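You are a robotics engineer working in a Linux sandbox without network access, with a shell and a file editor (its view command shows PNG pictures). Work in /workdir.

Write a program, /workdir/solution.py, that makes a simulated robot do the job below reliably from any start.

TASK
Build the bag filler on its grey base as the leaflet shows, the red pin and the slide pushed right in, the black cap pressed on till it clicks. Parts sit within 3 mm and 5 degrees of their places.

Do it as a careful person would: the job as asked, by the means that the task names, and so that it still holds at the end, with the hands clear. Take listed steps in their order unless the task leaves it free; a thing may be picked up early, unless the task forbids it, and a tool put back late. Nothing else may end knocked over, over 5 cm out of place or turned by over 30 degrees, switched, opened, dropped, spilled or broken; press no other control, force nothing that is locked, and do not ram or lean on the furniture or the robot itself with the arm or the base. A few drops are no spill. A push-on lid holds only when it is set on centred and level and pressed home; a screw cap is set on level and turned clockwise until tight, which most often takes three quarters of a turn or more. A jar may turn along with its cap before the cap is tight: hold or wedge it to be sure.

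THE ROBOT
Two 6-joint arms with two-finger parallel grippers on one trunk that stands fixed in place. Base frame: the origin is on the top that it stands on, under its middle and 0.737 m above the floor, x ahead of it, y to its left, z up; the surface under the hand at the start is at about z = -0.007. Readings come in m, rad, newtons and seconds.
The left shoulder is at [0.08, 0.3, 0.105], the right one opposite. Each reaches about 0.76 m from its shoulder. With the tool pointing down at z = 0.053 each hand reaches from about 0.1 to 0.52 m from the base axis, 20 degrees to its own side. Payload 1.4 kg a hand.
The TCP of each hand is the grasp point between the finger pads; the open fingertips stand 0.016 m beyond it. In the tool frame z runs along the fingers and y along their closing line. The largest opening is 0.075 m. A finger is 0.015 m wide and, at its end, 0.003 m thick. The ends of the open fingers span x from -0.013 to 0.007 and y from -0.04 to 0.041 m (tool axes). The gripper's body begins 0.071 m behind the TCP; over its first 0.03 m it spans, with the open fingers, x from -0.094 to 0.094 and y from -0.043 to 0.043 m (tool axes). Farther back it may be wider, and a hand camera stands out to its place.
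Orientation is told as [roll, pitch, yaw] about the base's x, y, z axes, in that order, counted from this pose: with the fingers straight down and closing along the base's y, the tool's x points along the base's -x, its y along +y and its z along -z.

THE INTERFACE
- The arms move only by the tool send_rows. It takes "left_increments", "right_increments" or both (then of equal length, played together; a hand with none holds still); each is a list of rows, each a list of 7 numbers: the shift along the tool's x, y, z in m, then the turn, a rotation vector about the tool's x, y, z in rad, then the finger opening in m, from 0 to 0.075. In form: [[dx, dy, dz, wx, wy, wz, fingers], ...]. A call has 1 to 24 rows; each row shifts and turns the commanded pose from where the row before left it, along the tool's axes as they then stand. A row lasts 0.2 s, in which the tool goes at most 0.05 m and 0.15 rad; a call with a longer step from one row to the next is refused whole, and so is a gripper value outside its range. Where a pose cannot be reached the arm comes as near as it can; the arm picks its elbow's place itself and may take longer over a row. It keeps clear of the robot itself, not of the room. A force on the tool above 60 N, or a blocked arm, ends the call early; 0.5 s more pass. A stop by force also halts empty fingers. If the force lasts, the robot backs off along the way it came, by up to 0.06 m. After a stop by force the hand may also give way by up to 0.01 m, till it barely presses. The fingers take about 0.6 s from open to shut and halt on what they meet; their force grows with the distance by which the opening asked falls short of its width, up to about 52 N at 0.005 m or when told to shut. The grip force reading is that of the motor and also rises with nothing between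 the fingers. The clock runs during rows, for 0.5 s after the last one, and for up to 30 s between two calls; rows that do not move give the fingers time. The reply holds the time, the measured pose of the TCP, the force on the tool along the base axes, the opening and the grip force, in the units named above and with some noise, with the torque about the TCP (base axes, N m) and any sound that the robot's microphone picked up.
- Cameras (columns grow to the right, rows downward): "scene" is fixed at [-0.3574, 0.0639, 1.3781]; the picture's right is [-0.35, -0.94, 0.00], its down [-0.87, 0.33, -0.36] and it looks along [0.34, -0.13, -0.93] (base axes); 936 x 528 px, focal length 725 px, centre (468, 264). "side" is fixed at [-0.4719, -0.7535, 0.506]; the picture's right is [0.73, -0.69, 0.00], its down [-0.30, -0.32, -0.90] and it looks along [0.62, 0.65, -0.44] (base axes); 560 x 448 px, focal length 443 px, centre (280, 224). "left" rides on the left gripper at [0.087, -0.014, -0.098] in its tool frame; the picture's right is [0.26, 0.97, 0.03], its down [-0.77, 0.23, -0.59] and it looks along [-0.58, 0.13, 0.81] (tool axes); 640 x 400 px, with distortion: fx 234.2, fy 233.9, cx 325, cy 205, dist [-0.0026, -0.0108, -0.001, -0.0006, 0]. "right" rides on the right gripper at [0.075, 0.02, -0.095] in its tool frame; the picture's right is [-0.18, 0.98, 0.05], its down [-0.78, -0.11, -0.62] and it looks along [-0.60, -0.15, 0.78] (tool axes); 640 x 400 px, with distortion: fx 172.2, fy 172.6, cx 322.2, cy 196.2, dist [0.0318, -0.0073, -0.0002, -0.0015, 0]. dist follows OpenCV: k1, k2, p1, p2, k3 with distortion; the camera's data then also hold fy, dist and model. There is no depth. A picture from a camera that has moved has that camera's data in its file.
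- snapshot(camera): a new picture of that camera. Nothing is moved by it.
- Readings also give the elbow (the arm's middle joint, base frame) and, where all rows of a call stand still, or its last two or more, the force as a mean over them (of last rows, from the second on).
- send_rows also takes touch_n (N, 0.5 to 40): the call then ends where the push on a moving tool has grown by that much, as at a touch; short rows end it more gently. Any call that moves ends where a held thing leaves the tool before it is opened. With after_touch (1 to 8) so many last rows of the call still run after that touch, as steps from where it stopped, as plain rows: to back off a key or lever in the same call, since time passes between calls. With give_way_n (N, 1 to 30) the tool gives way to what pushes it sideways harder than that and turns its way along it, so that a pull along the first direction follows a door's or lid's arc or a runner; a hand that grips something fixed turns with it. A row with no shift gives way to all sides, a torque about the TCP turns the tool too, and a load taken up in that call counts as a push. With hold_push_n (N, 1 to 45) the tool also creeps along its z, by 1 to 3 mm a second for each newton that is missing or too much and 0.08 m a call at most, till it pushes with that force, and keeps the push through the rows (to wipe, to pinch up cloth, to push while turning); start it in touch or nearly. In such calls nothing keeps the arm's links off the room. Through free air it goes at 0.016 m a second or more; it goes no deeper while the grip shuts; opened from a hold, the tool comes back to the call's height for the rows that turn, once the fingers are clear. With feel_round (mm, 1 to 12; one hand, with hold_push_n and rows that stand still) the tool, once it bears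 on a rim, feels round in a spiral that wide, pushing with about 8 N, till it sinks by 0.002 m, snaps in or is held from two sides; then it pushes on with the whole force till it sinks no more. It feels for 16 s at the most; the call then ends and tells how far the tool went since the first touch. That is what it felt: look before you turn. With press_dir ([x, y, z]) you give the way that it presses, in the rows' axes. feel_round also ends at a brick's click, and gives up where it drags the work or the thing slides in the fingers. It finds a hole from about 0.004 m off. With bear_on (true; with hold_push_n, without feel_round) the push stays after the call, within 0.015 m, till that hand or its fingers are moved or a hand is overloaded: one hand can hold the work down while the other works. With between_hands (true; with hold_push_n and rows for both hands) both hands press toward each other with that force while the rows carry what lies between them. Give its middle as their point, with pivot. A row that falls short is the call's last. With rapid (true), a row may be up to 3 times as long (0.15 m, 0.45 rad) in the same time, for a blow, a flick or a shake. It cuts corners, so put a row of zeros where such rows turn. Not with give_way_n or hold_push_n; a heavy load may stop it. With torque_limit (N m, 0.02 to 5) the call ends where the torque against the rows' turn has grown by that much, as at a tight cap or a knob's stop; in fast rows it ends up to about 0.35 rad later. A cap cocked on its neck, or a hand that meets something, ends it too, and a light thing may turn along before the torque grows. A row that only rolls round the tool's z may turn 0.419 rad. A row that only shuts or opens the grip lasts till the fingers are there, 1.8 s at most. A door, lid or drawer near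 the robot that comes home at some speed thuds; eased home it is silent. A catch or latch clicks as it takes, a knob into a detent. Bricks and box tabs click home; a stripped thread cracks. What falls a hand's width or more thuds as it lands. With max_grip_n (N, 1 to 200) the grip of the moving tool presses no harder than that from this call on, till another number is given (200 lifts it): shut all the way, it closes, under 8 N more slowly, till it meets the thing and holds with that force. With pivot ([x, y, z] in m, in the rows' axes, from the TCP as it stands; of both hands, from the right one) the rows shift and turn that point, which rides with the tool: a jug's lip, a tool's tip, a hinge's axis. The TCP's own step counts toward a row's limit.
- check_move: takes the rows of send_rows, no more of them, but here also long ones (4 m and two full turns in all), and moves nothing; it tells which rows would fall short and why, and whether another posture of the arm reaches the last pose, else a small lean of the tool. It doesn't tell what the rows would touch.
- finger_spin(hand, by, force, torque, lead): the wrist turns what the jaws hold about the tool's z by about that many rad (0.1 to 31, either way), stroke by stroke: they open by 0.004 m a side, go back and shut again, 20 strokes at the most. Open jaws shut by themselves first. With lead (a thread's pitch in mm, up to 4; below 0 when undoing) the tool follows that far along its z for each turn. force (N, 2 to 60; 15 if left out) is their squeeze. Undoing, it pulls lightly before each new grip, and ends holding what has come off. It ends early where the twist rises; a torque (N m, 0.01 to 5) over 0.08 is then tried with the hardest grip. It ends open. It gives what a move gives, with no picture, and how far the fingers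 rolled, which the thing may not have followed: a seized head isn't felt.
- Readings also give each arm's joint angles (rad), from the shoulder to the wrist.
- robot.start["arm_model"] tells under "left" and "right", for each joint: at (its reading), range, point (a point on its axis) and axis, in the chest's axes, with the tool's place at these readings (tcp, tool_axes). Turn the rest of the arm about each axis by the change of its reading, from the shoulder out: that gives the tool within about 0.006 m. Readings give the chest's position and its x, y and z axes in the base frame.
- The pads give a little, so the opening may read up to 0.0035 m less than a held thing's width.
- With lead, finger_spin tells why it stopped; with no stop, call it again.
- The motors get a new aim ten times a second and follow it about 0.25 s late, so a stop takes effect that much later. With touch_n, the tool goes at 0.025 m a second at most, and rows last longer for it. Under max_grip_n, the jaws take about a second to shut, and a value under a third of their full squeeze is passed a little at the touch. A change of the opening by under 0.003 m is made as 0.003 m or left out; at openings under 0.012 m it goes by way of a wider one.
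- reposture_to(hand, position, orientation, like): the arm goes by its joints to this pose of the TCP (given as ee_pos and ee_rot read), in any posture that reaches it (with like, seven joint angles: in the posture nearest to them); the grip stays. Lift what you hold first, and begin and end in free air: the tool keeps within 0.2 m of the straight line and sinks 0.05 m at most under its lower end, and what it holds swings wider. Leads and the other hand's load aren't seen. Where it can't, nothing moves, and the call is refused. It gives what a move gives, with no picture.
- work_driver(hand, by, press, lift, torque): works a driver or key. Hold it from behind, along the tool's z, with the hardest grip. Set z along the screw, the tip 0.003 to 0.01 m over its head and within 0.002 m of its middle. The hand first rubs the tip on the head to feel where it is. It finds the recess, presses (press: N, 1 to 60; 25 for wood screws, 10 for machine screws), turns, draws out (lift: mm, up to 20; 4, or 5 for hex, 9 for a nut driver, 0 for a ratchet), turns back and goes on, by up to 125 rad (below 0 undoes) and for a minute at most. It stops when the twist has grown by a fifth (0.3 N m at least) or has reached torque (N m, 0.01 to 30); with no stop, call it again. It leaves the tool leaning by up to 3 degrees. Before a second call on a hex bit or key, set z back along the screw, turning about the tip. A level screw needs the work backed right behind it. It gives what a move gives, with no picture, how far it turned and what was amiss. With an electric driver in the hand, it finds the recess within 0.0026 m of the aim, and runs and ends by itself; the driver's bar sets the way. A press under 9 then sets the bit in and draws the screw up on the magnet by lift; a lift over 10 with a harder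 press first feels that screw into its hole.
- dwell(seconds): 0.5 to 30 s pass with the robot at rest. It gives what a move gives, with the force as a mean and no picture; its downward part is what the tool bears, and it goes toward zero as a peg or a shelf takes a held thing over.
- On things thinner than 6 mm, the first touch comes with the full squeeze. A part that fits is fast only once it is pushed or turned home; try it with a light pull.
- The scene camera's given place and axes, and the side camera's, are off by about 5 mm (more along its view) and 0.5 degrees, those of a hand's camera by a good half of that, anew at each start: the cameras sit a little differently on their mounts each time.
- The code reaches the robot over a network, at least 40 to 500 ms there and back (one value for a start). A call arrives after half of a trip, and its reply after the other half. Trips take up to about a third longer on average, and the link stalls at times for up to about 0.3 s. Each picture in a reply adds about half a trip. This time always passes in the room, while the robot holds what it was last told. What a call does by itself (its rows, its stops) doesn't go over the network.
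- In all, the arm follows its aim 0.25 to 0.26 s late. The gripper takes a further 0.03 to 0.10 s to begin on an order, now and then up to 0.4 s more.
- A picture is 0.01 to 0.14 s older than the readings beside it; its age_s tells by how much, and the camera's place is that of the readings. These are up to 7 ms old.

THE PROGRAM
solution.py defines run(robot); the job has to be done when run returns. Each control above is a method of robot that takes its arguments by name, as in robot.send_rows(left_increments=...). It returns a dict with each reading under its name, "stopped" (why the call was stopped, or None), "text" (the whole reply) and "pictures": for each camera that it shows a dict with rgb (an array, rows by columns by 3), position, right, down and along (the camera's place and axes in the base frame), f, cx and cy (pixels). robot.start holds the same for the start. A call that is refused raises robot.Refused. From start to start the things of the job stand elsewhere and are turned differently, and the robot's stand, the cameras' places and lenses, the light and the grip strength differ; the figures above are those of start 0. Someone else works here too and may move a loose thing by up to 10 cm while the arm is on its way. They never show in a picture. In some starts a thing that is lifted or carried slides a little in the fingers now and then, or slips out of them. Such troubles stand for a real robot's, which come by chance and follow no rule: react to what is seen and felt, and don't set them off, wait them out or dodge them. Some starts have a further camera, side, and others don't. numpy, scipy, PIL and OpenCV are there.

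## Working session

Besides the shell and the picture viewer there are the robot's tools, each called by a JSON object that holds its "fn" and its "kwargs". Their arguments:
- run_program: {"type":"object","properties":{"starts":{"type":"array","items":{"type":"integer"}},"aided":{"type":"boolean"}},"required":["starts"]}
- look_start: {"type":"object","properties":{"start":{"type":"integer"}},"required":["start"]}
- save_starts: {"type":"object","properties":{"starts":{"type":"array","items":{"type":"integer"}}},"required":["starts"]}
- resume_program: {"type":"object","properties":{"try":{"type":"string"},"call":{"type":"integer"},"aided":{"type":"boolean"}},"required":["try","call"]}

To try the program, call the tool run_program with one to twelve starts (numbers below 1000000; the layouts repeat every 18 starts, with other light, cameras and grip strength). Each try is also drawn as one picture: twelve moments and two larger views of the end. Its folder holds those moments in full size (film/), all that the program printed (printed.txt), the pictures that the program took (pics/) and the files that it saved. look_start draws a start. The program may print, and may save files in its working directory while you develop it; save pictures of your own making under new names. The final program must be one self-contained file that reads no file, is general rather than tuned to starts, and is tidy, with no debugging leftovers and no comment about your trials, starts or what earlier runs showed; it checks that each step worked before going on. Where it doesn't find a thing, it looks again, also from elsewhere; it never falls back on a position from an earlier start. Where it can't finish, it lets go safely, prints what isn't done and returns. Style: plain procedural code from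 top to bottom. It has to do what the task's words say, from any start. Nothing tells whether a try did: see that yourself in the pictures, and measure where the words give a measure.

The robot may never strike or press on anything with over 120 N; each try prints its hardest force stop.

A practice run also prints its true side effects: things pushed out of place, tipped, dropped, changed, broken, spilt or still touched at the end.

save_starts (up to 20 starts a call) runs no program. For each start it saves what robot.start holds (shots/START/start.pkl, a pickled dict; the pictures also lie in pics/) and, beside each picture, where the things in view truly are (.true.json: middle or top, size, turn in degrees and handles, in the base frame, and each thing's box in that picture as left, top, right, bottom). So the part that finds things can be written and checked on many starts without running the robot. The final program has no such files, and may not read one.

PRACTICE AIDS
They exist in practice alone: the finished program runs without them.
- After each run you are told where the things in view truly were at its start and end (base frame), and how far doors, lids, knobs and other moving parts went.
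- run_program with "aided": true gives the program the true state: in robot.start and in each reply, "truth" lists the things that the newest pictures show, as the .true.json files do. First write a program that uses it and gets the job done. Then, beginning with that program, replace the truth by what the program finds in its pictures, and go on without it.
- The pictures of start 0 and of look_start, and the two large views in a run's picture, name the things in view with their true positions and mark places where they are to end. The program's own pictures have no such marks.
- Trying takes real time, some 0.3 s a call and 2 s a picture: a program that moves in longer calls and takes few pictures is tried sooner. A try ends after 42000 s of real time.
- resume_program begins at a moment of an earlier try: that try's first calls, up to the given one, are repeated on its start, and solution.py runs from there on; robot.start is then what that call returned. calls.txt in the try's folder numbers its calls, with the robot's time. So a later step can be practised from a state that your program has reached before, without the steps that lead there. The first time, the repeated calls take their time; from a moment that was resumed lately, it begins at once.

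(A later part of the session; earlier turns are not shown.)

```bash
cd /workdir/dev; cat p11_steps.py p12_main.py
```

```text
# ---------------------------------------------------------------- taking and setting down

PADS = np.array([0, 0, 0.008])


def rest_on(world, name, parent, pose, deviations):
    """Makes the thing ride on the parent, and takes in that it lies in this pose there, within the deviations."""
    attach(world, name, parent)
    learn(world, errors_of(name), between(world["value"][name], pose), deviations)


def squeeze(world, hand, name, grip):
    """Shuts the fingers on the part, which centres it between them. Tells whether they hold it."""
    set_jaws(world, hand, 0.0)
    if not -4 * MM < world["opening"][hand] - grip["width"] < 3 * MM:
        return False
    attach(world, name, hand)
    world["held width"] = world["opening"][hand]
    doubt(world, name, spread(0.7, 3, 0.7, 4, 1.5, 4), PADS)
    held = world["value"][name]
    grip_now = held @ grip["pose"]
    rows = np.array([np.r_[0, 1, 0, np.cross(PADS - held[:3, 3], (0, 1, 0))], np.eye(6)[3], np.eye(6)[5]])
    learn(world, rows @ errors_of(name), np.array([-apply(grip_now, PADS)[1], -grip_now[2, 1], grip_now[0, 1]]), [0.4 * MM, 0.015, 0.015])
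    return True


def see_held(world, views, name):
    """Finds how the part lies between the fingers, where it may have slid. Tells whether the pictures show it."""
    fall = DOWN @ where(world, world["parent"][name])[:3, :3] * [1, 0, 1]
    doubt(world, name, spread(0.7, 0.15, 0.7, 0.4, 2, 0.4), PADS)
    slid = [unsure(world, name, spread(3.5, 0.3, 3.5, 1, 7, 1), far * MM * fall, PADS) for far in (2, 14, 27)]
    return recognise(world, views, [name], slid)


def soundly_held(world, name, plan):
    """Whether both pads still bear on the part."""
    pads = np.array([(0, side * plan["grip"]["width"] / 2, 0.009) for side in FINGER])
    return (abs(world["opening"][plan["hand"]] - plan["grip"]["width"]) < 4 * MM
            and distance(BODY[name], apply(inv(world["value"][name]), pads)).max() < 3 * MM)


def let_go(world, hand, opening, parent="table"):
    """Eases the arm, opens the hand and draws it back."""
    name = held_by(world, hand)
    send(world, hand, np.array([world["read"][hand]] * 2))
    if name:
        attach(world, name, parent)
        doubt(world, name, spread(1, 1, 1, 1.5, 1.5, 1.5))
    set_jaws(world, hand, opening)
    glide(world, hand, where(world, hand) @ BACK, 0.012, 0.4)


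def approach(world, hand, pose, opening):
    """Travels to a little above the pose, so that the arm's sag does no harm. Tells whether it got there."""
    joints = joints_for(root(world, hand), pose)
    return reachable(world, hand, joints) and any(travel(world, hand, joints - raised * np.eye(6)[1], opening)
                                                  for raised in (0.04, 0.015))


def pick(world, name, plan):
    """Takes the part as planned and lifts it. Tells whether the hand has it."""
    hand, grip, parent = plan["hand"], plan["grip"], world["parent"][name]
    world["value"][name] = world["value"][name] @ plan["twist"]
    if not approach(world, hand, where(world, name) @ grip["pose"] @ BACK, grip["opening"]):
        return False
    for back in (0.045, 0.022):
        glide(world, hand, where(world, name) @ grip["pose"] @ shift(0, 0, -back), 4 * MM)
        if not recognise(world, [see(world, hand)], [name], [unsure(world, name, spread(6, 6, 0.5, 0.5, 0.5, 5))]):
            glide(world, hand, where(world, name) @ grip["pose"] @ BACK, 8 * MM)
            return False
    if glide(world, hand, where(world, name) @ grip["pose"], pace=0.3) and squeeze(world, hand, name, grip):
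        plan["origin"], start = where(world, name), where(world, hand)
        glide(world, hand, shift(plan["lift"]) @ start, 8 * MM, 0.3)
        if see_held(world, [see(world, hand)], name):
            return True
        glide(world, hand, shift(0.05 * plan["lift"]) @ start, 3 * MM, 0.2)
    let_go(world, hand, grip["opening"], parent)
    return False


def bring(world, name, hand, pose):
    """Carries the part to the pose, and looks on the way whether it has slid. Tells whether it is there."""
    for raised in (0.13, 0):
        joints = joints_for(root(world, hand), pose @ inv(world["value"][name])) - raised * np.eye(6)[1]
        if not reachable(world, hand, joints) or not travel(world, hand, joints):
            return False
        if raised:
            see_held(world, [see(world, hand)], name)
    return True


def set_down(world, name, plan):
    """Puts the held part on the planned spot, or else on another, or back where it came from, and lets go of it."""
    hand, lift = plan["hand"], UP * 0.04
    for spots in (plan["spots"], free_spots(world, name), free_spots(world, name), plan["origin"][None]):
        spot = destination(world, name, plan, spots, lift) if len(spots) else None
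        if spot is not None and bring(world, name, hand, shift(0.7 * lift) @ spot):
            see_held(world, [see(world, hand)], name)
            tool = spot @ inv(world["value"][name])
            glide(world, hand, shift(0, 0, 0.012) @ tool)
            exert(world, hand, [shift(0, 0, z * MM) @ tool for z in np.linspace(10, -4, 8)], shake=FADING / 2)
            break
    let_go(world, hand, plan["grip"]["opening"])


# ---------------------------------------------------------------- putting a part in its place

def mouth_of(world, name, plan):
    """The pose of the part's leading end as it begins to enter, and how deep it goes in from there while it is held."""
    part, goal, way = PARTS[name], goal_of(world, name), way_out(world, name)
    entry = goal @ plan["short"]
    depth = part["depth"] - (entry - goal)[:3, 3] @ way
    return shift(way * depth) @ entry @ shift(part["tip"]), depth


def tool_for(world, name, plan, height):
    """The tool pose that holds the part's leading end so far out from the mouth of its place."""
    return shift(way_out(world, name) * height) @ mouth_of(world, name, plan)[0] @ inv(world["value"][name] @ shift(PARTS[name]["tip"]))


def height_over(world, name, plan):
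    """How far the part's leading end is out from the mouth of its place."""
    return (apply(where(world, name), PARTS[name]["tip"]) - mouth_of(world, name, plan)[0][:3, 3]) @ way_out(world, name)


def sight(world, name, plan):
    """Looks at the held part and at its place with both hands' cameras. Tells whether both are where they should be."""
    hand = plan["hand"]
    glide(world, hand, tool_for(world, name, plan, 0.7 * HOVER), 3 * MM)
    views = [see(world, hand)]
    seen = int(see_work(world, views[0]))
    for _ in range(2 - seen):
        mouth, depth = mouth_of(world, name, plan)
        points = mouth[:3, 3] + np.outer([-0.005, 0.015], way_out(world, name))
        across = unit(np.cross((where(world, views[0]["camera"]) - mouth)[:3, 3], UP))
        seated = tool_for(world, name, plan, -depth)
        avoid = (gripper(seated, 0.075) + gripper(seated @ BACK, 0.075) + [(BODY[name], goal_of(world, name))]
                 + [(CAMERA, pose @ world["mount"][hand]) for pose in (seated, seated @ BACK)])
        view = look_at(world, [OTHER[hand]], points, [across + 0.4 * UP, -across + 0.4 * UP], 0.15, avoid)
        if view and see_work(world, view):
            views, seen = [view] + views, seen + 1
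    if not seen:
        locate(world, "base")
        return False
    return (see_held(world, views, name) and soundly_held(world, name, plan)
            and missed_by(world, hand, tool_for(world, name, plan, 0.7 * HOVER)) < 0.03)


def insert(world, name, plan, attempt):
    """Enters one edge of the leaning part, draws it against the wall, rights it and works it in. Tells whether it is."""
    hand, part, way = plan["hand"], PARTS[name], way_out(world, name)
    mouth, depth = mouth_of(world, name, plan)
    grip = world["value"][name] @ shift(part["tip"])
    sides = part["sides"] @ where(world, "base")[:3, :3].T * np.sign(part["reach"])
    toward = sides[np.argsort(sides @ (mouth[:3, 3] - shoulder(hand)))[attempt % len(sides)]]
    axis, offset = np.cross(way, toward) * np.sign(part["reach"]) * part["lean"], part["lean"] * 0.033

    def poses(start, end, count):
        """From one to another height, shift toward the wall and share of the lean."""
        return [nudged(mouth, np.r_[way * up + toward * aside, axis * lean]) @ inv(grip)
                for up, aside, lean in np.linspace(start, end, count)]

    above = abs(part["reach"]) * part["lean"] + 4 * MM
    if not glide(world, hand, poses((above, -offset, 1), (0, 0, 0), 1)[0], 0.8 * MM):
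        log(" unsteady", off_goal(world, name))
        return False
    log(" hover", off_goal(world, name))
    down, drag, point, rising = -2.5 * way, 0.6 * toward, grip[:3, 3], np.linspace(0, 1, 8)[:, None]
    exert(world, hand, poses((above, -offset, 1), (-4 * MM, -offset, 1), 10), shake=0.8)
    log(" touch", off_goal(world, name))
    if part["lean"]:
        level = height_over(world, name, plan)
        exert(world, hand, poses((level - 2 * MM, -offset, 1), (level - MM, MM, 1), 8), (0.6 * down + drag) * rising, point, 0.8)
        log(" drag ", off_goal(world, name))
        level = height_over(world, name, plan)
        exert(world, hand, poses((level - MM, MM, 1), (level - 2 * MM, 0.5 * MM, -0.15), 12), 0.8 * down + drag, point, 0.8)
        log(" erect", off_goal(world, name))
    for force in (0.4, 1, 2, 4):
        level = height_over(world, name, plan)
        end = max(level - 0.03 if level < -3 * MM else level - 6 * MM, -depth - MM)
        exert(world, hand, poses((level - MM, 0, 0), (end, 0, 0), 12), force * down, point, 0.8)
        log(" push ", off_goal(world, name), world["reply"][hand + "_wrist_force"])
        sunk = level - height_over(world, name, plan)
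        if level - sunk < 1 * MM - depth or (sunk < 1 * MM and level > -3 * MM):
            break
    exert(world, hand, [where(world, hand)] * 6, 0.6 * down, point, FADING[2:] / 2)
    log(" relax", off_goal(world, name))
    return level - sunk + depth < min(8 * MM, 0.6 * depth)


def deliver(world, name, plan):
    """Puts the held part in its place and lets go of it; where this grip won't do, it is set down instead."""
    hand = plan["hand"]
    for attempt in range(0 if len(plan["spots"]) else 5):
        entry = destination(world, name, plan, *entries(world, name))
        if entry is None or not soundly_held(world, name, plan):
            log("grip won't do", entry is None)
            break
        plan["short"] = inv(goal_of(world, name)) @ entry
        hover = tool_for(world, name, plan, HOVER)
        if missed_by(world, hand, hover) > 0.025 and not bring(world, name, hand, hover @ world["value"][name]):
            log("not brought")
            break
        if sight(world, name, plan):
            if insert(world, name, plan, attempt):
                return let_go(world, hand, plan["grip"]["opening"], PARTS[name]["parent"])
            out = way_out(world, name) * (HOVER - height_over(world, name, plan))
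            glide(world, hand, shift(out) @ where(world, hand), 6 * MM, 0.2)
    log("set down")
    set_down(world, name, plan)


# ---------------------------------------------------------------- checking a part and pushing it home

def misfit(world, name):
    """How far the part is out of its place, in shares of what may pass."""
    part, pose, goal, middle = PARTS[name], where(world, name), goal_of(world, name), BODY[name]["middle"]
    offsets = inv(goal @ part["turns"]) @ pose
    offset = offsets[np.trace(offsets, axis1=1, axis2=2).argmax()]
    angles = between(np.eye(4), offset)[3:5 if len(part["turns"]) > 4 else 6]
    return max(np.abs((apply(offset, middle) - middle) / MM / (2.6, 2.6, 2.0)).max(), np.linalg.norm(angles) / np.radians(4))


def inspect(world, name, views, slack):
    """Finds how the part lies at its place. Tells whether the pictures show it there."""
    views = [view for view in views if view and see_work(world, view)]
    raised = where(world, PARTS[name]["parent"])[:3, :3].T @ way_out(world, name) * PARTS[name]["depth"] / 2
    return bool(views) and recognise(world, views, [name], [unsure(world, name, slack), unsure(world, name, 2 * slack, raised)])


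def side_view(world, name, hands):
    """A picture of the part from across the way that it is pushed in."""
    sides = (where(world, "base") @ about_z(2 if name in ("pin", "slide") else 8))[:, :3, 0] + 0.6 * UP
    button = apply(where(world, name), PARTS[name]["button"] + np.outer([0, 0.008], PARTS[name]["push"]))
    return look_at(world, hands, button if PARTS[name]["force"] else outline_of(world, name), sides, 0.13 + BODY[name]["radius"] / 2)


def press_options(world, hand, name, wrists):
    """For each set of wrist angles: the cost of pushing with them, the fingers' touching point, and the joint angles at
    the end and at the start of the push."""
    part = PARTS[name]
    start, end = apply(where(world, name), part["button"]), apply(goal_of(world, name), part["button"])
    direction = goal_of(world, name)[:3, :3] @ part["push"]
    swing = np.arctan2(*(end - shoulder(hand))[1::-1])
    axes = tool_pose(root(world, hand), np.c_[np.tile([swing, 0, 0], (len(wrists), 1)), wrists])[:, :3, :3]
    inward = direction @ axes
    tips = (np.tanh(inward * [5, 5, 0]) * [6, 2.5, 0] + [0, 0, 16]) * MM
    joints = joints_for(root(world, hand), np.array([pose_of(axes, point - (axes @ tips[..., None])[..., 0])
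                                        for point in (end, start - 0.02 * direction)]))
    leads = torques_for(hand, np.nan_to_num(joints[0]), tips, part["force"] * direction) / STIFFNESS
    spare = joint_room(np.array([joints[0], joints[1], joints[0] + leads]) - joint_error(world, hand)).min(0)
    costs = (2 * (1 - inward[:, 2]) + 6 * np.abs(leads[:, 3:]).sum(1) + 8 * np.abs(leads[:, :3]).sum(1)
             + 3 * np.maximum(0.25 - spare, 0) + ((joints[0] / [4, 3, 9, 9, 2.5, 3.5]) ** 2).sum(1))
    return np.where((spare > 0.04) & (inward[:, 2] > 0.3), costs, np.inf), tips, joints


def plan_press(world, hand, name):
    """The cost of the best way for the shut fingertips to push the part home, the tool's axes and the touching point."""
    carried, result = hand_balls(world, hand, 0.0), (np.inf, None, None)
    wrists = world["dice"].uniform([0.1, -1.3, -1.8], [2.4, 1.3, 1.8], (6000, 3))
    for width in (0.12, 0.04, 0):
        costs, tips, joints = press_options(world, hand, name, wrists)
        best = np.argsort(costs)[:min(900, np.isfinite(costs).sum())]
        if not len(best):
            break
        tools = tool_pose(root(world, hand), joints[0, best])
        free = np.minimum(*[room(world, hand, stage[best], carried, surroundings(world, [name])) for stage in joints])
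        beside = gaps([(BODY[name], goal_of(world, name))], apply(tools, carried[carried[:, 2] < 0.005, :3]), 0.0)
        costs = np.where(np.minimum(free, beside) > 2 * MM, costs[best] + 2 * np.maximum(1 - free / 0.012, 0) ** 2, np.inf)
        if costs.min() < result[0]:
            result = costs.min(), tools[costs.argmin(), :3, :3], tips[best[costs.argmin()]]
        wrists = wrists[best[costs.argmin()]] + world["dice"].normal(0, width, (500, 3)) * [1, 1, 2]
    return result


def press(world, name, force):
    """Pushes the part home with the shut fingertips, harder and harder, until it clicks or the force is reached."""
    part, clicks = PARTS[name], world["clicks"]
    (cost, axes, tip), hand = min([(plan_press(world, hand, name), hand) for hand in HANDS], key=lambda pair: pair[0][0])
    direction = goal_of(world, name)[:3, :3] @ part["push"]

    def touching(pose, gap):
        return pose_of(axes, apply(pose, part["button"]) - axes @ tip - gap * direction)

    if not (np.isfinite(cost) and park(world, OTHER[hand]) and approach(world, hand, touching(where(world, name), 0.02), 0.0)):
        log("no press", cost)
        return
    glide(world, hand, shift(0, 0, 4 * MM) @ touching(where(world, name), 0.015), 4 * MM)
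    view = see(world, hand)
    see_work(world, view)
    recognise(world, [view], [name])
    start, end = touching(where(world, name), 0.005), touching(goal_of(world, name), 0)
    if missed_by(world, hand, start) > 0.03 or not glide(world, hand, start, 0.8 * MM):
        log("press unsteady")
        return
    before = 0
    log(" press", hand, cost, direction @ axes, between(end, where(world, hand)) * U)
    amiss = exert(world, hand, nudged(start, np.linspace(0, 1, 12)[:, None] * between(start, end)), shake=0.8)
    while before < force and not amiss and world["clicks"] == clicks:
        log("   ", before, between(end, where(world, hand)) * U, world["reply"][hand + "_wrist_force"])
        forces = np.linspace(before, min(before + (8 if before < 30 else 4), force), 6)
        amiss, before = exert(world, hand, [end] * 6, np.outer(forces, direction), tip, 0.5), forces[-1]
    log("   ", before, between(end, where(world, hand)) * U, world["reply"][hand + "_wrist_force"])
    if not amiss:
        exert(world, hand, [end] * 6, np.outer(np.linspace(before, 0, 6), direction), tip)
    glide(world, hand, shift(0, 0, 5 * MM) @ touching(goal_of(world, name), 0.025), 8 * MM)
    along = np.abs(part["pose"][:3, :3] @ part["push"])
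    believe(world, name, part["parent"], part["pose"], spread(*(0.7 + 2 * along), 1, 1, 1))
    doubt(world, "base", spread(1, 1, 0, 0, 0, 0.7))


def push_home(world, name):
    """Presses the part until it clicks, if it is the cap, or else is seen to be right in. Tells whether it is."""
    part, clicks = PARTS[name], world["clicks"]
    along = np.abs(part["pose"][:3, :3] @ part["push"])
    for attempt in range(4):
        tips = [apply(pose, part["tip"]) for pose in (where(world, name), goal_of(world, name))]
        if np.linalg.norm(np.cross(tips[0] - tips[1], goal_of(world, name)[:3, :3] @ part["push"])) > 6 * MM:
            break
        press(world, name, part["force"] + 1.5 * attempt)
        seen = inspect(world, name, [side_view(world, name, HANDS)], spread(*(0.5 + 4 * along), 1, 1, 1))
        log("pressed", off_goal(world, name), misfit(world, name))
        if world["clicks"] > clicks if name == "cap" else seen and misfit(world, name) < 0.7 + 0.15 * attempt:
            return True
    return False


def seat(world, name, leeway):
    """Checks the part that lies at its place, and pushes it home where it has to be. Tells whether it sits right."""
    slack, pushed = spread(4, 4, 4, 6, 6, 6), PARTS[name]["force"] > 0
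    doubt(world, "base", spread(0.7, 0.7, 0, 0, 0, 0.3))
    seen = inspect(world, name, [see(world, hand) for hand in HANDS], slack)
    for hand in HANDS:
        log("let go", seen, off_goal(world, name), misfit(world, name))
        if not seen or (misfit(world, name) > 1 and not pushed):
            doubt(world, name, slack / 4)
            seen |= inspect(world, name, [side_view(world, name, [hand])], slack)
    if not seen:
        forget(world, name)
    return seen and (push_home(world, name) if pushed else misfit(world, name) < leeway)


# ---------------------------------------------------------------- the job

def plan_step(world, name, whim):
    """The part to move next and the plan for that: this one, or first a loose one that is much in its way."""
    plan = plan_carry(world, name, whim)
    ends = np.array([where(world, name), goal_of(world, name)])[:, :3, 3]
    options = [(plan["cost"], name, plan)]
    for other in loose_parts(world) if plan["cost"] > 7.5 + 2 * whim else ():
        if other != name and gaps([(BODY[other], where(world, other))], ends, 0.0, 0.2) < 0.11:
            without = at_readings(world, world["read"])
            forget(without, other)
            cost = plan_carry(without, name, whim)["cost"] + 1
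            if cost < plan["cost"]:
                aside = plan_carry(world, other, whim, ends)
                options.append((cost + 0.3 * aside["cost"], other, aside))
    return min(options, key=lambda option: option[0])[1:]


def move_on(world, name, attempt):
    """Takes one part, and puts it in its place, on a spot for a better grip, or out of this one's way."""
    moved, plan = plan_step(world, name, 0.5 * max(attempt - 1, 0))
    log(moved, plan["hand"], f'cost {plan["cost"]:.1f}', "spots", len(plan["spots"]), inv(plan["grip"]["pose"])[:3, 3] * 1e3, plan["grip"]["pose"][:3, 2], plan["grip"]["pose"][:3, 1])
    if np.isfinite(plan["cost"]) and park(world, OTHER[plan["hand"]], [moved]) and pick(world, moved, plan):
        deliver(world, moved, plan)
    if moved != name:
        locate(world, moved)


def build_in(world, name):
    """Works at the part until it sits in its place. Tells whether it does."""
    part = PARTS[name]
    for attempt in range(9):
        try:
            if world["parent"][name] == "table":
                check_table(world)
                if not known(world, "base") or not locate(world, name):
                    return False
                if name == "column" and not find_hole(world):
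                    continue
            move_on(world, name, attempt)
        except RuntimeError as trouble:
            print(trouble)
            log(trouble)
            if np.linalg.norm((where(world, name) - goal_of(world, name))[:2, 3]) < 0.02 + part["depth"] * (name == "pin"):
                believe(world, name, part["parent"], part["pose"], spread(2, 2, 2, 3, 3, 3))
                world["doubtful"].discard(name)
        if world["parent"][name] != "table" and seat(world, name, 1 + 0.15 * attempt):
            rest_on(world, name, part["parent"], part["pose"], spread(1, 1, 0.5, 0.7, 0.7, 1))
            world["built"].append(name)
            return True
    return False


def still_home(world, name):
    """Looks whether a pushed part has crept out, and pushes it in again if so. Tells whether it is in."""
    slack = spread(*(3 * np.abs(PARTS[name]["pose"][:3, :3] @ PARTS[name]["push"])), 0, 0, 0)
    doubt(world, name, slack / 3)
    inspect(world, name, [side_view(world, name, HANDS)], slack)
    log("still", name, off_goal(world, name), misfit(world, name))
    return misfit(world, name) < 1 or push_home(world, name)


def build(world):
    """Does the job. Gives the names of the parts that are not in place."""
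    for name in survey(world):
        print(f"the {name} was not found at first")
    for name in PARTS:
        if not known(world, "base") or not build_in(world, name):
            return [name for name in PARTS if name not in world["built"]]
    return [name for name in ("pin", "slide") if not still_home(world, name)]


def run(robot):
    world = new_world(robot)
    undone = build(world)
    for hand in HANDS:
        if not park(world, hand):
            rise(world, hand)
    print("not in place: " + ", ".join(undone) if undone else "the bag filler is built")
```

```bash
cd /workdir/dev; cat p2_parts.py m6.py; cat build.py; cat harness.py
```

```text
# ---------------------------------------------------------------- the things, in mm, each in its own frame

UP, DOWN = np.array([0.0, 0, 1]), np.array([0.0, 0, -1])


DISH_QUARTER = [np.array([(0, 0, 0), (41, 0, 0), (41, 20, 0), (37, 24, 0), (0, 24, 0),
                          (0, 0, 4), (44.6, 0, 4), (44.6, 21.5, 4), (38.5, 27.6, 4), (0, 27.6, 4)])] + [
    np.array([(x - inner * (x > 0), y - inner * (y > 0), z) for x, y in ends for inner in (0, 1) for z in (4, 19.9)])
    for ends in (((0, 27.6), (38.5, 27.6)), ((38.5, 27.6), (44.6, 21.5)), ((44.6, 21.5), (44.6, 0)))]


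def dish_edges(height, inset, facing):
    """The dish's rounded outline at one height; it faces outward where no other way is given."""
    radius, edges = 9.7 - inset, []
    for quarter, (x, y) in enumerate(((1, 1), (-1, 1), (-1, -1), (1, -1))):
        edges.append(ring((35.3 * x, 18.3 * y, height), radius, 2, 2, quarter * np.pi / 2, (quarter + 1) * np.pi / 2))
    for s in (-1, 1):
        edges.append(line((35.3 * s, (inset - 28) * s, height), (-35.3 * s, (inset - 28) * s, height))[:2])
        edges.append(line(((45 - inset) * s, 18.3 * s, height), ((45 - inset) * s, -18.3 * s, height))[:2])
    return [(edge, unit(edge[0] * [1, 2, 0]) if facing is None else facing) for edge in edges]


def finger(side):
    """A finger, with its inner face at y = 0."""
    blade = [(-6, 0, 16), (6.5, 0, 16), (-6, 2.5, 16), (6.5, 2.5, 16), (-45, 0, -34), (6.7, 0, -14), (6.7, 7.5, -14),
             (-29, 7.5, -14), (6.7, 0, -34), (6.7, 15, -34), (-45, 13, -34)]
    root = [(-45, 0, -34), (6.7, 0, -34), (6.7, 15, -34), (-45, 13, -34), (7, 22.5, -51), (7, 28, -62), (7, 3, -62),
            (-70, 0, -62), (-70, 26, -62), (-60, 0, -52)]
    edges = [((-5.4, 0, 16), (-45.6, 1.3, -33.6)), ((6.5, 1.6, 16), (6.7, 7.1, -14)),
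             ((6.7, 7.1, -14), (7.1, 22.2, -51.2)), ((7.1, 22.2, -51.2), (1.2, 28.1, -61)),
             ((-5.4, 0, 16), (6.5, 1.6, 16))] + [((1.2, 28.1, -61), (6.5, 5.1, -63.2))] * (side < 0)
    flip = np.array([1, side, 1])
    return solid([blade * flip, root * flip, box(-91, -60, 0, 24, -66, -58) * flip], plain=True,
                 marks=[(line(a * flip, b * flip, 2.5), (20, 0, -20)) for a, b in edges])


SHEET = [(-210, -96, 0), (210, -96, 0), (210, 52, 263), (-210, 52, 263)]
BODY = {
    "base": solid([box(-84.5, 84.5, -81.5, 81.5, 0.8, 11.2)] + frame(-55, 35, 10.3, 10.3, 5.5, 12, 60)
                  + frame(20, -42, 46, 29, 3, 12, 15.3), spacing=3,
                  marks=[(ring((-55, 35 + 15.8 * s, 34), 3.6, 1), (0, s, 0)) for s in (-1, 1)]),
    "dish": solid([slab * s for s in ((1, 1, 1), (-1, 1, 1), (1, -1, 1), (-1, -1, 1)) for slab in DISH_QUARTER],
                  plain=True, marks=dish_edges(20, 0.3, UP) + dish_edges(1.7, 1.7, None)),
    "column": solid([box(-10, 10, -10, 10, 0, 158), box(-15, 15, -15, 15, 100.6, 107.2)],
                    [(0, 0, [(0, 158), (5, 158), (5, 168), (0, 168)])],
                    marks=[(ring((0, 10 * s, 22), 3.6, 1), (0, s, 0)) for s in (-1, 1)]),
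    "pin": solid(turned=[(0, 0, [(0, 0), (9, 0), (9, 15.3), (2.8, 15.3), (2.8, 50), (1, 54), (0, 54)])], spacing=1.5),
    "head": solid(frame(0, 0, 10.2, 10.2, 5.2, 22.2, 60)
                  + [box(15.4, 42.6, -9, 9, 22.2, 50), box(42.6, 108, -45, 47, 22.2, 31.8),
                     box(42.6, 50.3, -45, 47, 31.8, 52.5), box(100.3, 108, -45, 47, 31.8, 52.5),
                     box(63, 87.6, -45, -38.5, 0, 22.2), box(63, 87.6, -57, -45, 0, 7)],
                  [(75.3, -77.2, [(17.8, 0), (26, 0), (26, 7), (17.8, 7)])]
                  + [(75.3 + x, 0, [(0, 52.5), (2.3, 52.5), (2.3, 62), (0, 64)]) for x in (-28.8, 28.8)], spacing=2.5),
    "cap": solid(turned=[(0, 0, [(0, 0), (14, 0), (14, 12), (11.6, 14), (0, 14)])], spacing=1.5),
    "spout": solid(turned=[(0, 0, [(14, 0), (16, 0), (16, 34), (27, 34), (27, 54), (24, 54), (24, 44.3), (14, 34.5)])]),
    "slide": solid([box(-24.2, 24.2, -45.6, 69, 0, 20.4), box(-29, 29, -57, -45.6, 0, 20.4),
                    box(-13.3, 13.3, -56.6, -45.6, 20.4, 42)],
                   marks=[(ring((0, 0, 20.4), 17.6), UP), (ring((0, 0, 0), 17.6), DOWN)]),
    "cover": solid([box(-36, 36, -30, 30, 0, 5.1)], [(0, 0, [(21.5, 5.1), (23.6, 5.1), (23.6, 22), (21.5, 22)])],
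                   marks=[(ring((x, 0, 5.1), radius), UP) for x, radius in ((0, 18.9), (-28.7, 2.8), (28.7, 2.8))]),
    "hopper": solid(turned=[(0, 0, [(18.4, 0), (20.2, 0), (20.2, 23.5), (48, 58), (48, 84), (45.3, 84), (45.3, 59.6), (18.4, 24.2)])],
                    spacing=3),
    "lid": solid(turned=[(0, 0, [(0, 0), (42, 0), (42, 6.3), (49, 6.3), (49, 9.5), (9.5, 10), (9.9, 28), (0, 28)])],
                 spacing=2.5),
    "board": solid([box(-110, 110, -140, 140, 0, 8), box(-54, 56, -21, 39, 8, 30), box(-82, -60, -108, -78, 8, 22)]
                   + frame(-71, 103, 10.8, 10.8, 7.2, 8, 30), spacing=6),
    "leaflet": solid([np.array([(x, y, z) for x in (-210, 210) for y, z in ((-96, 0), (52, 263), (96, 0))], float)],
                     marks=[(line(a, b, 5), (0, -9, 4)) for a, b in zip(SHEET, SHEET[1:] + SHEET[:1])], plain=True, spacing=10),
}
WEIGHT = {"column": 2.5, "head": 8.0, "slide": 1.3, "cover": 0.6, "hopper": 0.8, "dish": 0.6}
FINGER = {side: finger(side) for side in (-1, 1)}
PALM = solid([box(-96, 8, -50, 50, -92, -62), box(-77, -11, -33, 33, -200, -92)], plain=True, spacing=10)
CAMERA = solid([box(-20, 20, -20, 20, -25, 15)], plain=True, spacing=10)
ARM_LINKS = [solid([box(*sides)], plain=True, spacing=10) for sides in (
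    (-40, 55, -45, 45, -110, 35), (-38, 38, -50, 50, -30, 300), (-45, 285, -44, 44, 15, 100), (-35, 118, -45, 45, -48, 98))]
STAND = [(solid(blocks, turned, plain=True, spacing=20), np.eye(4)) for blocks, turned in (
    ([], [(0, 0, [(0, -10), (54, -10), (54, 50), (42, 55), (42, 115), (0, 115)])]),
    ([np.vstack([box(-28, 18, -22, 22, 100, 101), box(-180, -128, -22, 22, 540, 541)])], []),
    ([box(-170, -55, -60, 60, 600, 715), box(-180, -128, -22, 22, 540, 600)], []),
    *[([box(20, 100, y - 105, y + 105, -10, 22), box(20, 100, y - 42, y + 42, 22, 70)], []) for y in (-300, 300)])]


_run, _build_in, _survey, _new_world, _find, _locate, _find_hole = run, build_in, survey, new_world, find, locate, find_hole
def build_in(world, name):
    if name in world["built"]: return True
    checkpoint(world, name)
    if name == DEV.get("until"): raise SystemExit
    return _build_in(world, name)
def survey(world):
    if RESUME: return []
    r = _survey(world); log("survey", r, [np.degrees(world["value"][h + " error"]) for h in HANDS], world["value"]["table"][2, 3] * 1e3); return r
def new_world(robot):
    DEV["world"] = restored(robot) if RESUME else _new_world(robot); return DEV["world"]
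def find(world, name, *a, **k):
    m = DEV.get("mute"); DEV["mute"] = 1; t = _time.time(); q = _find(world, name, *a, **k); DEV["mute"] = m
    log(" find", name, f"{q:.2f} {_time.time() - t:.0f}s", where(world, name)[:3, 3] * 1e3); return q
def locate(world, name, *a):
    r = _locate(world, name, *a)
    if not r: log(" locate FAILED", name)
    return r
def find_hole(world):
    r = _find_hole(world); log(" hole", r); return r
def run(robot):
    try:
        _run(Logged(robot))
    except BaseException:
        import traceback; log(traceback.format_exc()); print("CRASH")
    checkpoint(DEV["world"], "end"); finish()
"""build.py MAIN [start=N] [resume=path] -> /workdir/solution.py ; MAIN 'final' gives the clean file"""
import sys,pickle,zlib,base64,json,glob,re
os_=dict(a.split('=') for a in sys.argv[2:]); D='/workdir/dev/'
src=''.join(open(D+f+'.py').read() for f in open(D+'order.txt').read().split()).rstrip()+'\n'
if sys.argv[1]!='final':
    src+='\n'+open(D+'harness.py').read()
    K={}
    if 'start' in os_:
        sys.path.insert(0,D); import lib
        for k in lib.STARTS:
            if k%18==int(os_['start'])%18: K={**lib.truth(k),**K}
        K.update(lib.truth(int(os_['start'])))
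    src+=f'KNOWN={K!r}\n'
    if 'resume' in os_:
        f=glob.glob(os_['resume'])[0]; n=int(re.search(r'cp_(\d+)',f).group(1)); print('resume call',n,f)
        src+=f"RESUME=({n},{base64.b64encode(zlib.compress(open(f,'rb').read()))!r})\n"
    else: src+='RESUME=None\n'
    src+=open(D+sys.argv[1]+'.py').read()
compile(src,'solution.py','exec'); open('/workdir/solution.py','w').write(src)
# ======================================================== DEV HARNESS
import pickle as _pk, time as _time, base64 as _b64, zlib as _zl, sys as _sys
np.set_printoptions(linewidth=220, formatter={'float': lambda x: f'{x:.1f}'})
U = np.array([1e3] * 3 + [57.3] * 3)
TRUE={'base':'filler base','dish':'spill dish','column':'filler column','pin':'red locking pin','head':'filler head','cap':'column cap','spout':'bag spout','slide':'portion slide','cover':'slide cover','hopper':'cracker hopper','lid':'hopper lid','board':'filler parts board','leaflet':'filler leaflet'}
DEV = {"calls": 0, "log": [], "fits": [], "pics": 0, "truth": {}, "file": None, "t0": _time.time()}
def log(*a):
    if DEV["file"] is None: DEV["file"] = open("log.txt", "w")
    print(f'[{DEV["calls"]}]', *a, file=DEV["file"], flush=True)
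class Logged:
    def __init__(s, robot): s.robot, s.start, s.Refused = robot, robot.start, robot.Refused
    def __getattr__(s, name):
        def call(**kw):
            r = getattr(s.robot, name)(**kw); DEV["calls"] += 1
            if name == "snapshot": DEV["pics"] += 1
            if r.get("truth"):
                ts = r["truth"]["things"] if isinstance(r["truth"], dict) else r["truth"]
                if name == "snapshot": DEV["truth"] = {n: t for t in ts for n, k in TRUE.items() if k == t["name"]}
            extra = [l for l in r["text"].split("\n") if l.strip() and "joints allow" not in l and not l.startswith(("left_", "right_", "clock", "chest", "stops so far"))] if name != "snapshot" else []
            if extra and not DEV.get("quiet"): log("   ", name, {k: v for k, v in kw.items() if "increments" not in k}, " | ".join(extra)[:400])
            DEV["log"].append((DEV["calls"], name, kw, {k: v for k, v in r.items() if k != "pictures"}))
            return r
        return call
def bare(world): return {k: v for k, v in world.items() if k != "robot"}
def checkpoint(world, label):
    _pk.dump(bare(world), open(f'cp_{DEV["calls"]:04d}_{label}.pkl', "wb")); log("== checkpoint", label, f'{_time.time() - DEV["t0"]:.0f}s')
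def restored(robot):
    world = _pk.loads(_zl.decompress(_b64.b64decode(RESUME[1]))); world["robot"] = robot; DEV["calls"] = RESUME[0]
    robot.start = {**robot.start, "pictures": {h: robot.robot.snapshot(camera=h)["pictures"][h] for h in HANDS}}; DEV["calls"] += 2; return world
def true_pose(n, t):
    R = turn(2, np.radians(t['yaw']))
    if n == 'pin': R = R @ turn(0, -np.pi / 2)
    return shift(t['centre']) @ R @ shift(-BODY[n]['middle'])
def off_truth(world, n):
    t = DEV["truth"].get(n)
    if t is None or not known(world, n): return ""
    p = where(world, n); yaw = np.degrees(np.arctan2(p[1, 0], p[0, 0]))
    return f'err {(apply(p, BODY[n]["middle"]) - t["centre"]) * 1e3} yaw {(yaw - t["yaw"] + 45) % 90 - 45:.1f} tilt {np.degrees(np.arccos(np.clip(p[2, 2], -1, 1))):.1f}/{t["tilt"]}'
_see, _fit = see, fit
def see(world, camera):
    view = _see(world, camera); view["id"] = DEV["calls"]
    if not DEV.get("nopics"):
        _pk.dump({**view, "rgb": view["rgb"].astype("u1"), "tone": None}, open(f'view_{view["id"]:04d}.pkl', "wb"))
    return view
_rec = recognise
def small(w): return {k: (dict(w[k]) if isinstance(w[k], dict) else w[k].astype("f4") if k == "cov" else w[k]) for k in ("value", "parent", "read", "opening", "mount", "cov")}
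def fit(world, view, shapes):
    match, fitted = _fit(world, view, shapes); DEV.setdefault("m", []).append(match); return match, fitted
def recognise(world, views, names, others=(), **kw):
    before = small(world); was = where(world, names[0]); DEV["m"] = []; ok = _rec(world, views, names, others, **kw)
    if not DEV.get("mute"):
        with open("fits.pkl", "ab") as f:
            for v in views: _pk.dump((v.get("id"), names, max(DEV["m"]), before, {k: v for k, v in small(world).items() if k != "cov"}, DEV["truth"]), f)
        ms = " ".join("/".join(f"{m * 100:.0f}" for m in DEV["m"][i:i + len(views)]) for i in range(0, len(DEV["m"]), len(views)))
        if not (DEV.get("brief") and ok and names[0] == "base"): log(" see", ",".join(v["camera"][0] + str(v.get("id")) for v in views), names[0] + "+" * (len(names) - 1), ms, "moved" if ok else "NOT SEEN", between(was, where(world, names[0])) * U, off_truth(world, names[0]))
    return ok
def finish():
    _pk.dump(DEV["log"], open("log.pkl", "wb")); log("end", f'{_time.time() - DEV["t0"]:.0f}s', DEV["pics"], "pics")
def from_truth(world):
    ts = world["robot"].start["truth"]; ts = ts["things"] if isinstance(ts, dict) else ts
    T = {n: t for t in ts for n, k in TRUE.items() if k == t["name"]}; T = {**KNOWN, **T}
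    z = T["base"]["foot_top_z"][0]; d = spread(5, 5, .3, .2, .2, 2)
    for n, t in T.items():
        p = shift(0, 0, -z) @ true_pose(n, t)
        if n in ("board", "leaflet") or abs(p[2, 3]) < 0.002: p[2, 3] = 0
        believe(world, n, "table", nudged(p, world["dice"].normal(0, 1, 6) * spread(3, 3, 0, 0, 0, 1)), d)
def state(w,h,label,ref=None):
    r=w['reply']; log(label,'pos',between(ref,w['read'][h])*U if ref is not None else '', 'lead',np.degrees(lead(w,h)),'F',np.array(r.get(h+'_mean force',r[h+'_wrist_force'])))
def off_goal(w,n):
    g=goal_of(w,n); b=where(w,'base')[:3,:3]; d=between(g,where(w,n)); return np.r_[d[:3]@b,d[3:]@b]*U
def calibrate(w):
    for h in HANDS: fit_fingers(w,{**view_of(w['robot'].start['pictures'][h]),'camera':h+' camera'},h)
    for h in HANDS: park(w,h)
    for h in HANDS:
        for side in ((0,HANDS[h],1.5),(-1,0,0.8),(0,0,1)):
            v=look_at(w,[h],outline_of(w,'base'),[side],0.24); recognise(w,[v],['base'])
        log(h,np.degrees(w['value'][h+' error']),w['value']['table'][2,3]*1e3)
        park(w,h)
```

```bash
cd /workdir/dev; cat p10b_survey.py; cat p4_world.py
```

```text
# ---------------------------------------------------------------- keeping track of where things are

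OVERHEAD = [(0, 0, 1), (-1, 0, 1)]
SWINGS = [(0, 0), (-0.75, -0.65), (-1.5, -1.3)], [(0.7, 0.75), (1.35, 1.5)]


def look_over(world, name):
    """A close picture of the thing where it is believed to be, or None; and whether it shows the thing."""
    view = look_at(world, HANDS, outline_of(world, name), OVERHEAD[name == "column":], 0.17 + BODY[name]["radius"] / 2)
    names = world["built"] if name == "base" else [name]
    if not view or not recognise(world, [view], names, [unsure(world, name, spread(6, 6, 1, 1, 1, 5))]):
        return view, False
    clear, pose = prepared(world, view), where(world, name)
    if name in PARTS and gaps([(BODY["base"], where(world, "base"))], apply(pose, BODY[name]["inside"]), 0.0) < -4.5 * MM:
        return view, False
    return view, not clear or evidence(name, [(1.0, clear)], pose)[0] > 0.45


def next_spot(world, name, views, last, looked):
    """Where to look for a lost thing: by turns where little is seen near its last place, and where it seems to be."""
    views = usable(world, views)
    if len(looked) % 2 and views:
        spots = likely_tiles(world, name, views, PATCHES[name][0][2] * MM, 0.04)
    else:
        spots = apply(where(world, "table"), TOP[::6, ::6].reshape(-1, 3) + 0.015 * UP)
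        spots = spots[gaps(surroundings(world, ["board", "base"])[:-1], spots[:, None], 0.0) > 0.01]
        seen = np.minimum(sum(clarity(view, spots)[1] for view in views), 1)
        spots = spots[np.argsort(0.07 * len(looked) * seen + np.linalg.norm(spots - last, axis=1))]
    return next((spot for spot in spots if all(np.linalg.norm((spot - other)[:2]) > 0.07 for other in looked)), last)


def locate(world, name, views=()):
    """Makes sure by a close look of where the thing is, and searches for it if it is not there. Tells whether it is found."""
    views, looked, last = list(views), [], where(world, name)[:3, 3] * [1, 1, 0]
    for _ in range(14):
        if known(world, name):
            view, there = look_over(world, name)
            if there:
                world["doubtful"].discard(name)
                return True
            forget(world, name)
        else:
            looked.append(next_spot(world, name, views, last, looked))
            view = look_at(world, HANDS, looked[-1] + 0.03 * about_z(6)[:, :3, 0], OVERHEAD, 0.26)
        views += [view] * bool(view) + [see(world, "scene")]
        world["doubtful"].add(name)
        if find(world, name, views) > 0.9:
            world["doubtful"].discard(name)
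    return False


def look_round(world, swings):
    """Pictures from high over the table, with the arms swung in turn. The left one minds a wall not yet seen."""
    views = []
    for pair in swings:
        for hand, swing in zip(HANDS, pair):
            joints = LOOKOUT + np.eye(6)[0] * (min(swing, 0) if hand == "left" and not known(world, "leaflet") else swing)
            if room(world, hand, joints[None], carried_by(world, hand, 0.075), surroundings(world))[0] < 0.025:
                joints = LOOKOUT
            if travel(world, hand, joints):
                views.append(see(world, hand))
        views.append(see(world, "scene"))
    return views


def survey(world):
    """Finds all things, and the arms' errors with them. Gives the names of the parts that are not found."""
    for hand in HANDS:
        fit_fingers(world, {**view_of(world["robot"].start["pictures"][hand]), "camera": hand + " camera"}, hand)
    views = [see(world, "scene")]
    for hand in HANDS:
        rise(world, hand)
    for swings, enough in zip(SWINGS, (0.9, 0.6)):
        fresh = look_round(world, swings)
        views += fresh
        for name in ("hopper", "spout", "head", "lid"):
            if not known(world, name) and find(world, name, views, 0.8, 2):
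                world["doubtful"].discard(name)
        for view in fresh:
            if view["camera"] != "scene camera" and placed(world):
                recognise(world, [view], [name for name in BODY if known(world, name)])
        for name in ("board", "leaflet"):
            if not known(world, name):
                find(world, name, views, enough)
    for name in ("base", "hopper", "spout", "head", "lid", "slide", "cover", "dish", "column", "cap", "pin"):
        if not known(world, name) and find(world, name, views) > 0.85 and name != "column":
            world["doubtful"].discard(name)
    doubtful = sorted(world["doubtful"], key=lambda name: -BODY[name]["corners"][:, 2].max())
    missing = [name for name in doubtful if not locate(world, name, views)]
    world["rightmost"] = min([pose[1, 3] for _, pose in placed(world)], default=0.0)
    for hand in HANDS if known(world, "base") else ():
        park(world, OTHER[hand])
        for side in ((0, HANDS[hand], 1.5), (-1, 0, 0.8)):
            view = look_at(world, [hand], outline_of(world, "base"), [side], 0.24)
            if view and not see_work(world, view) and not locate(world, "base"):
                return missing + ["base"]
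    return missing


def loose_parts(world):
    return [name for name in PARTS if world["parent"][name] == "table" and known(world, name)]


def check_table(world):
    """Looks from afar whether the work and the loose parts still lie where they did, and finds those that don't."""
    views = usable(world, [see(world, "scene")])
    for name in ["base"] + loose_parts(world):
        pose = where(world, name)
        rated = best_views([{**view, "things": [thing for thing in view["things"] if thing[0] is not BODY[name]]} for view in views],
                           apply(pose, BODY[name]["middle"]), BODY[name]["radius"])
        if rated and rated[0][0] > 0.6 and evidence(name, rated, pose)[0] < 0.25:
            locate(world, name)


def find_hole(world):
    """Turns the column's frame so that its cross hole runs along y, as close looks show. Tells whether they do."""
    near = np.stack(np.meshgrid([-1.5, 0, 1.5], 0, np.arange(-3, 3.1, 1.5)), -1).reshape(-1, 1, 3)
    darkness = np.full(2, np.nan)
    for rising in (0.6, 0.9, 0.4, 0.7):
        pose = where(world, "column")
        headings = np.pi / 4 + np.arange(4) * np.pi / 2 if np.isnan(darkness).sum() != 1 else np.pi * (np.isnan(darkness[0]) / 2 + np.arange(2))
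        sides = (pose @ turn(2, headings))[:, :3, 0] + 0.7 * rising * UP
        view = look_at(world, HANDS, apply(pose, [(0, 0, 0.022), (0, 0, 0.04)]), sides, 0.15)
        if not view or not recognise(world, [view], ["column"]):
            continue
        camera = where(world, view["camera"])
        for i, face in enumerate(where(world, "column") @ about_z(4)):
            mouth = apply(face, [(0, 0.012, 0.022)])
            if unit(camera[:3, 3] - mouth) @ face[:3, 1] > 0.35 and unhidden(camera[:3, 3], mouth, blockers(world, view)):
                inner, outer = (np.log(sample(view["tone"], project(view, apply(inv(camera) @ face, points * MM))).mean(2))
                                for points in (ring((0, 10, 22), radius, 1)[0] + near for radius in (1.7, 6)))
                darkness[i % 2] = np.fmax(darkness[i % 2], (np.quantile(outer, 0.25, axis=1) - inner.mean(1)).max())
        across = np.diff(np.nan_to_num(darkness, nan=0.05))[0]
        if abs(across) > 0.07:
            world["value"]["column"] = world["value"]["column"] @ turn(2, np.pi / 2 * (across > 0))
            return True
    return False


# ---------------------------------------------------------------- what is believed about the world
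# Every thing, camera and arm's root has a pose in its parent's frame. Each arm has a fixed error and a changing play
# in every joint. One Kalman filter holds the errors of all these, six numbers each.

ARM_ERRORS = [hand + kind for hand in HANDS for kind in (" error", " play")]
NODES = ARM_ERRORS + ["left root", "right root", "left camera", "right camera", "scene camera", "table"] + list(BODY)
SLOT = {name: slice(6 * i, 6 * i + 6) for i, name in enumerate(NODES)}
JOINT_ERROR = np.radians([0.4, 0.4, 0.4, 2.0, 2.5, 3.5])
JOINT_PLAY = np.radians([0.13, 0.13, 0.15, 0.3, 0.3, 0.3])
BENDING = np.radians([0, 0.1, 0.07, 0.4, 0.8, 0])
ASIDE = np.array([0.0, 0.0, -5.0])


def spread(x, y, z, about_x, about_y, about_z):
    """Standard deviations given in mm and degrees."""
    return np.r_[np.array([x, y, z]) * MM, np.radians([about_x, about_y, about_z])]


def new_world(robot):
    world = {"robot": robot, "parent": {}, "value": {}, "cov": np.zeros((6 * len(NODES),) * 2), "read": {},
             "aim": {}, "opening": {}, "jaws": {}, "mount": {}, "built": ["base"], "doubtful": {"base", *PARTS},
             "clicks": 0, "dice": np.random.default_rng(0)}
    for hand in HANDS:
        world["read"][hand] = world["aim"][hand] = read_pose(robot.start, hand)
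        world["jaws"][hand] = 0.075
        world["opening"][hand] = robot.start[hand + "_opening"]
        world["mount"][hand] = inv(world["read"][hand]) @ view_of(robot.start["pictures"][hand])["pose"]
        believe(world, hand + " error", None, np.zeros(6), JOINT_ERROR)
        believe(world, hand + " play", None, np.zeros(6), JOINT_PLAY)
        believe(world, hand + " root", None, ROOT[hand], spread(12, 6, 6, 0.5, 1, 0))
        believe(world, hand + " camera", hand, world["mount"][hand], spread(3.5, 2.5, 3.5, 0.3, 0.3, 0.3))
        for ahead in (0.27, 0.45):
            reads_true_at(world, hand, shift(ahead, shoulder(hand)[1], 0.08) @ turn(1, np.pi))
    believe(world, "scene camera", None, view_of(robot.start["pictures"]["scene"])["pose"], spread(5, 5, 9, .5, .5, .5))
    believe(world, "table", None, shift(0, 0, -0.005), spread(0, 0, 5, 0, 0, 0))
    for name in BODY:
        believe(world, name, "table", shift(ASIDE + (0.3, 0, 0)), np.zeros(6))
    return world


def believe(world, name, parent, value, deviations):
    """Sets a belief anew, apart from all others."""
    world["parent"][name], world["value"][name] = parent, value
    world["cov"][SLOT[name], :] = world["cov"][:, SLOT[name]] = 0
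    world["cov"][SLOT[name], SLOT[name]] = np.diag(deviations ** 2)


def doubt(world, name, deviations, about=None):
    """Makes a belief less sure, along its parent's axes; turns are about its origin or a point of the parent."""
    lever = np.eye(6)
    if about is not None:
        lever[:3, 3:] = np.cross(np.eye(3), world["value"][name][:3, 3] - about).T
    world["cov"][SLOT[name], SLOT[name]] += lever @ np.diag(deviations ** 2) @ lever.T


def joint_error(world, hand):
    return world["value"][hand + " error"] + world["value"][hand + " play"]


def root(world, hand):
    return world["value"][hand + " root"]


def droop(hand, joints):
    """How far the hand's weight bends the joints past their readings."""
    return BENDING * torques_for(hand, joints, np.array([-0.03, 0, -0.1]), 10 * DOWN)


@lru_cache(64)
def drooping_joints(hand, read):
    joints = joints_for(ROOT[hand], np.reshape(read, (4, 4)))
    return joints + droop(hand, joints)


def true_joints(world, hand):
    return drooping_joints(hand, tuple(world["read"][hand].ravel())) + joint_error(world, hand)


def where(world, name):
    """The pose of a thing, camera or hand in the robot's base frame."""
    if name is None:
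        return np.eye(4)
    if name in HANDS:
        return tool_pose(root(world, name), true_joints(world, name))
    return where(world, world["parent"][name]) @ world["value"][name]


def influence(world, name):
    """How each error of the filter moves the named pose: rows of velocity at the origin, then of spin."""
    if name in HANDS:
        result = influence(world, name + " root")
        links = link_poses(root(world, name), true_joints(world, name))
        screws = np.array([np.r_[np.cross(p[:3, 3], p[:3, axis]), p[:3, axis]] for p, axis in zip(links, AXES)]).T
        result[:, SLOT[name + " error"]] = result[:, SLOT[name + " play"]] = screws
        return result
    if name is None:
        return np.zeros((6, len(world["cov"])))
    result = influence(world, world["parent"][name])
    result[:, SLOT[name]] = own_influence(world, name)
    return result


def own_influence(world, name):
    axes, origin = where(world, world["parent"][name])[:3, :3], where(world, name)[:3, 3]
    return np.block([[axes, np.cross(origin, axes.T).T], [np.zeros((3, 3)), axes]])


def corrected(world, step):
    """A copy of the world with its errors changed by the step."""
    values = {name: value + step[SLOT[name]] if name in ARM_ERRORS else nudged(value, step[SLOT[name]])
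              for name, value in world["value"].items()}
    return {**world, "value": values}


def attach(world, name, parent):
    """Makes a thing ride on another parent from now on, where it is and as surely as that is known."""
    pose, relative = where(world, name), influence(world, name) - influence(world, parent)
    world["parent"][name], world["value"][name] = parent, inv(where(world, parent)) @ pose
    change = np.eye(len(world["cov"]))
    change[SLOT[name]] = np.linalg.solve(own_influence(world, name), relative)
    world["cov"] = change @ world["cov"] @ change.T


def learn(world, rows, misses, deviations):
    """Takes in that combinations (rows) of the filter's errors amount to the misses."""
    gain = world["cov"] @ rows.T @ np.linalg.inv(rows @ world["cov"] @ rows.T + np.diag(np.square(deviations)))
    world["value"] = corrected(world, gain @ misses)["value"]
    world["cov"] = world["cov"] - gain @ rows @ world["cov"]


def moving(rows, point):
    """From rows of influence, those that tell how the point is shifted."""
    return rows[:3] + np.cross(rows[3:].T, point).T


def reads_true_at(world, hand, pose):
    """Takes in that the arm's errors about cancel for the tool's place at this pose."""
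    there = {**world, "read": {hand: pose}}
    learn(world, moving(influence(there, hand), pose[:3, 3]), (pose - where(there, hand))[:3, 3], [3 * MM] * 3)


def errors_of(name):
    """The rows that pick out a thing's own six errors."""
    return np.eye(6 * len(NODES))[SLOT[name]]


def note_hand(world, hand, pose):
    """Takes in a new reading of the hand's pose. The play in its joints is forgotten as they move."""
    moved = np.ptp(joints_for(ROOT[hand], np.array([pose, world["read"][hand]])), axis=0).max()
    kept, slot = np.exp(-moved / 0.6), SLOT[hand + " play"]
    world["read"][hand] = pose
    world["value"][hand + " play"] = world["value"][hand + " play"] * kept
    world["cov"][slot, :] *= kept
    world["cov"][:, slot] *= kept
    doubt(world, hand + " play", JOINT_PLAY * np.sqrt(1 - kept ** 2))


def at_readings(world, read):
    """A copy of the world, with the hands at these readings."""
    other = {**world, **{key: world[key].copy() for key in ("value", "parent", "cov", "read")}}
    for hand in HANDS:
        note_hand(other, hand, read[hand])
    return other


def forget(world, name):
    """Sets a thing, with all that rides on it, aside: far under the spot where it last was."""
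    believe(world, name, "table", shift(where(world, name)[:3, 3] * [1, 1, 0] + ASIDE), np.zeros(6))


def known(world, name):
    return where(world, name)[2, 3] > ASIDE[2] / 2


def placed(world, leave_out=()):
    """All things whose place is known, as (body, pose)."""
    return [(BODY[name], where(world, name)) for name in BODY if known(world, name) and name not in leave_out]


def gripper(pose, opening):
    return [(FINGER[side], pose @ shift(0, side * opening / 2, 0)) for side in FINGER] + [(PALM, pose)]


def arm_links(world, hand):
    return list(zip(ARM_LINKS, link_poses(root(world, hand), true_joints(world, hand))))
```

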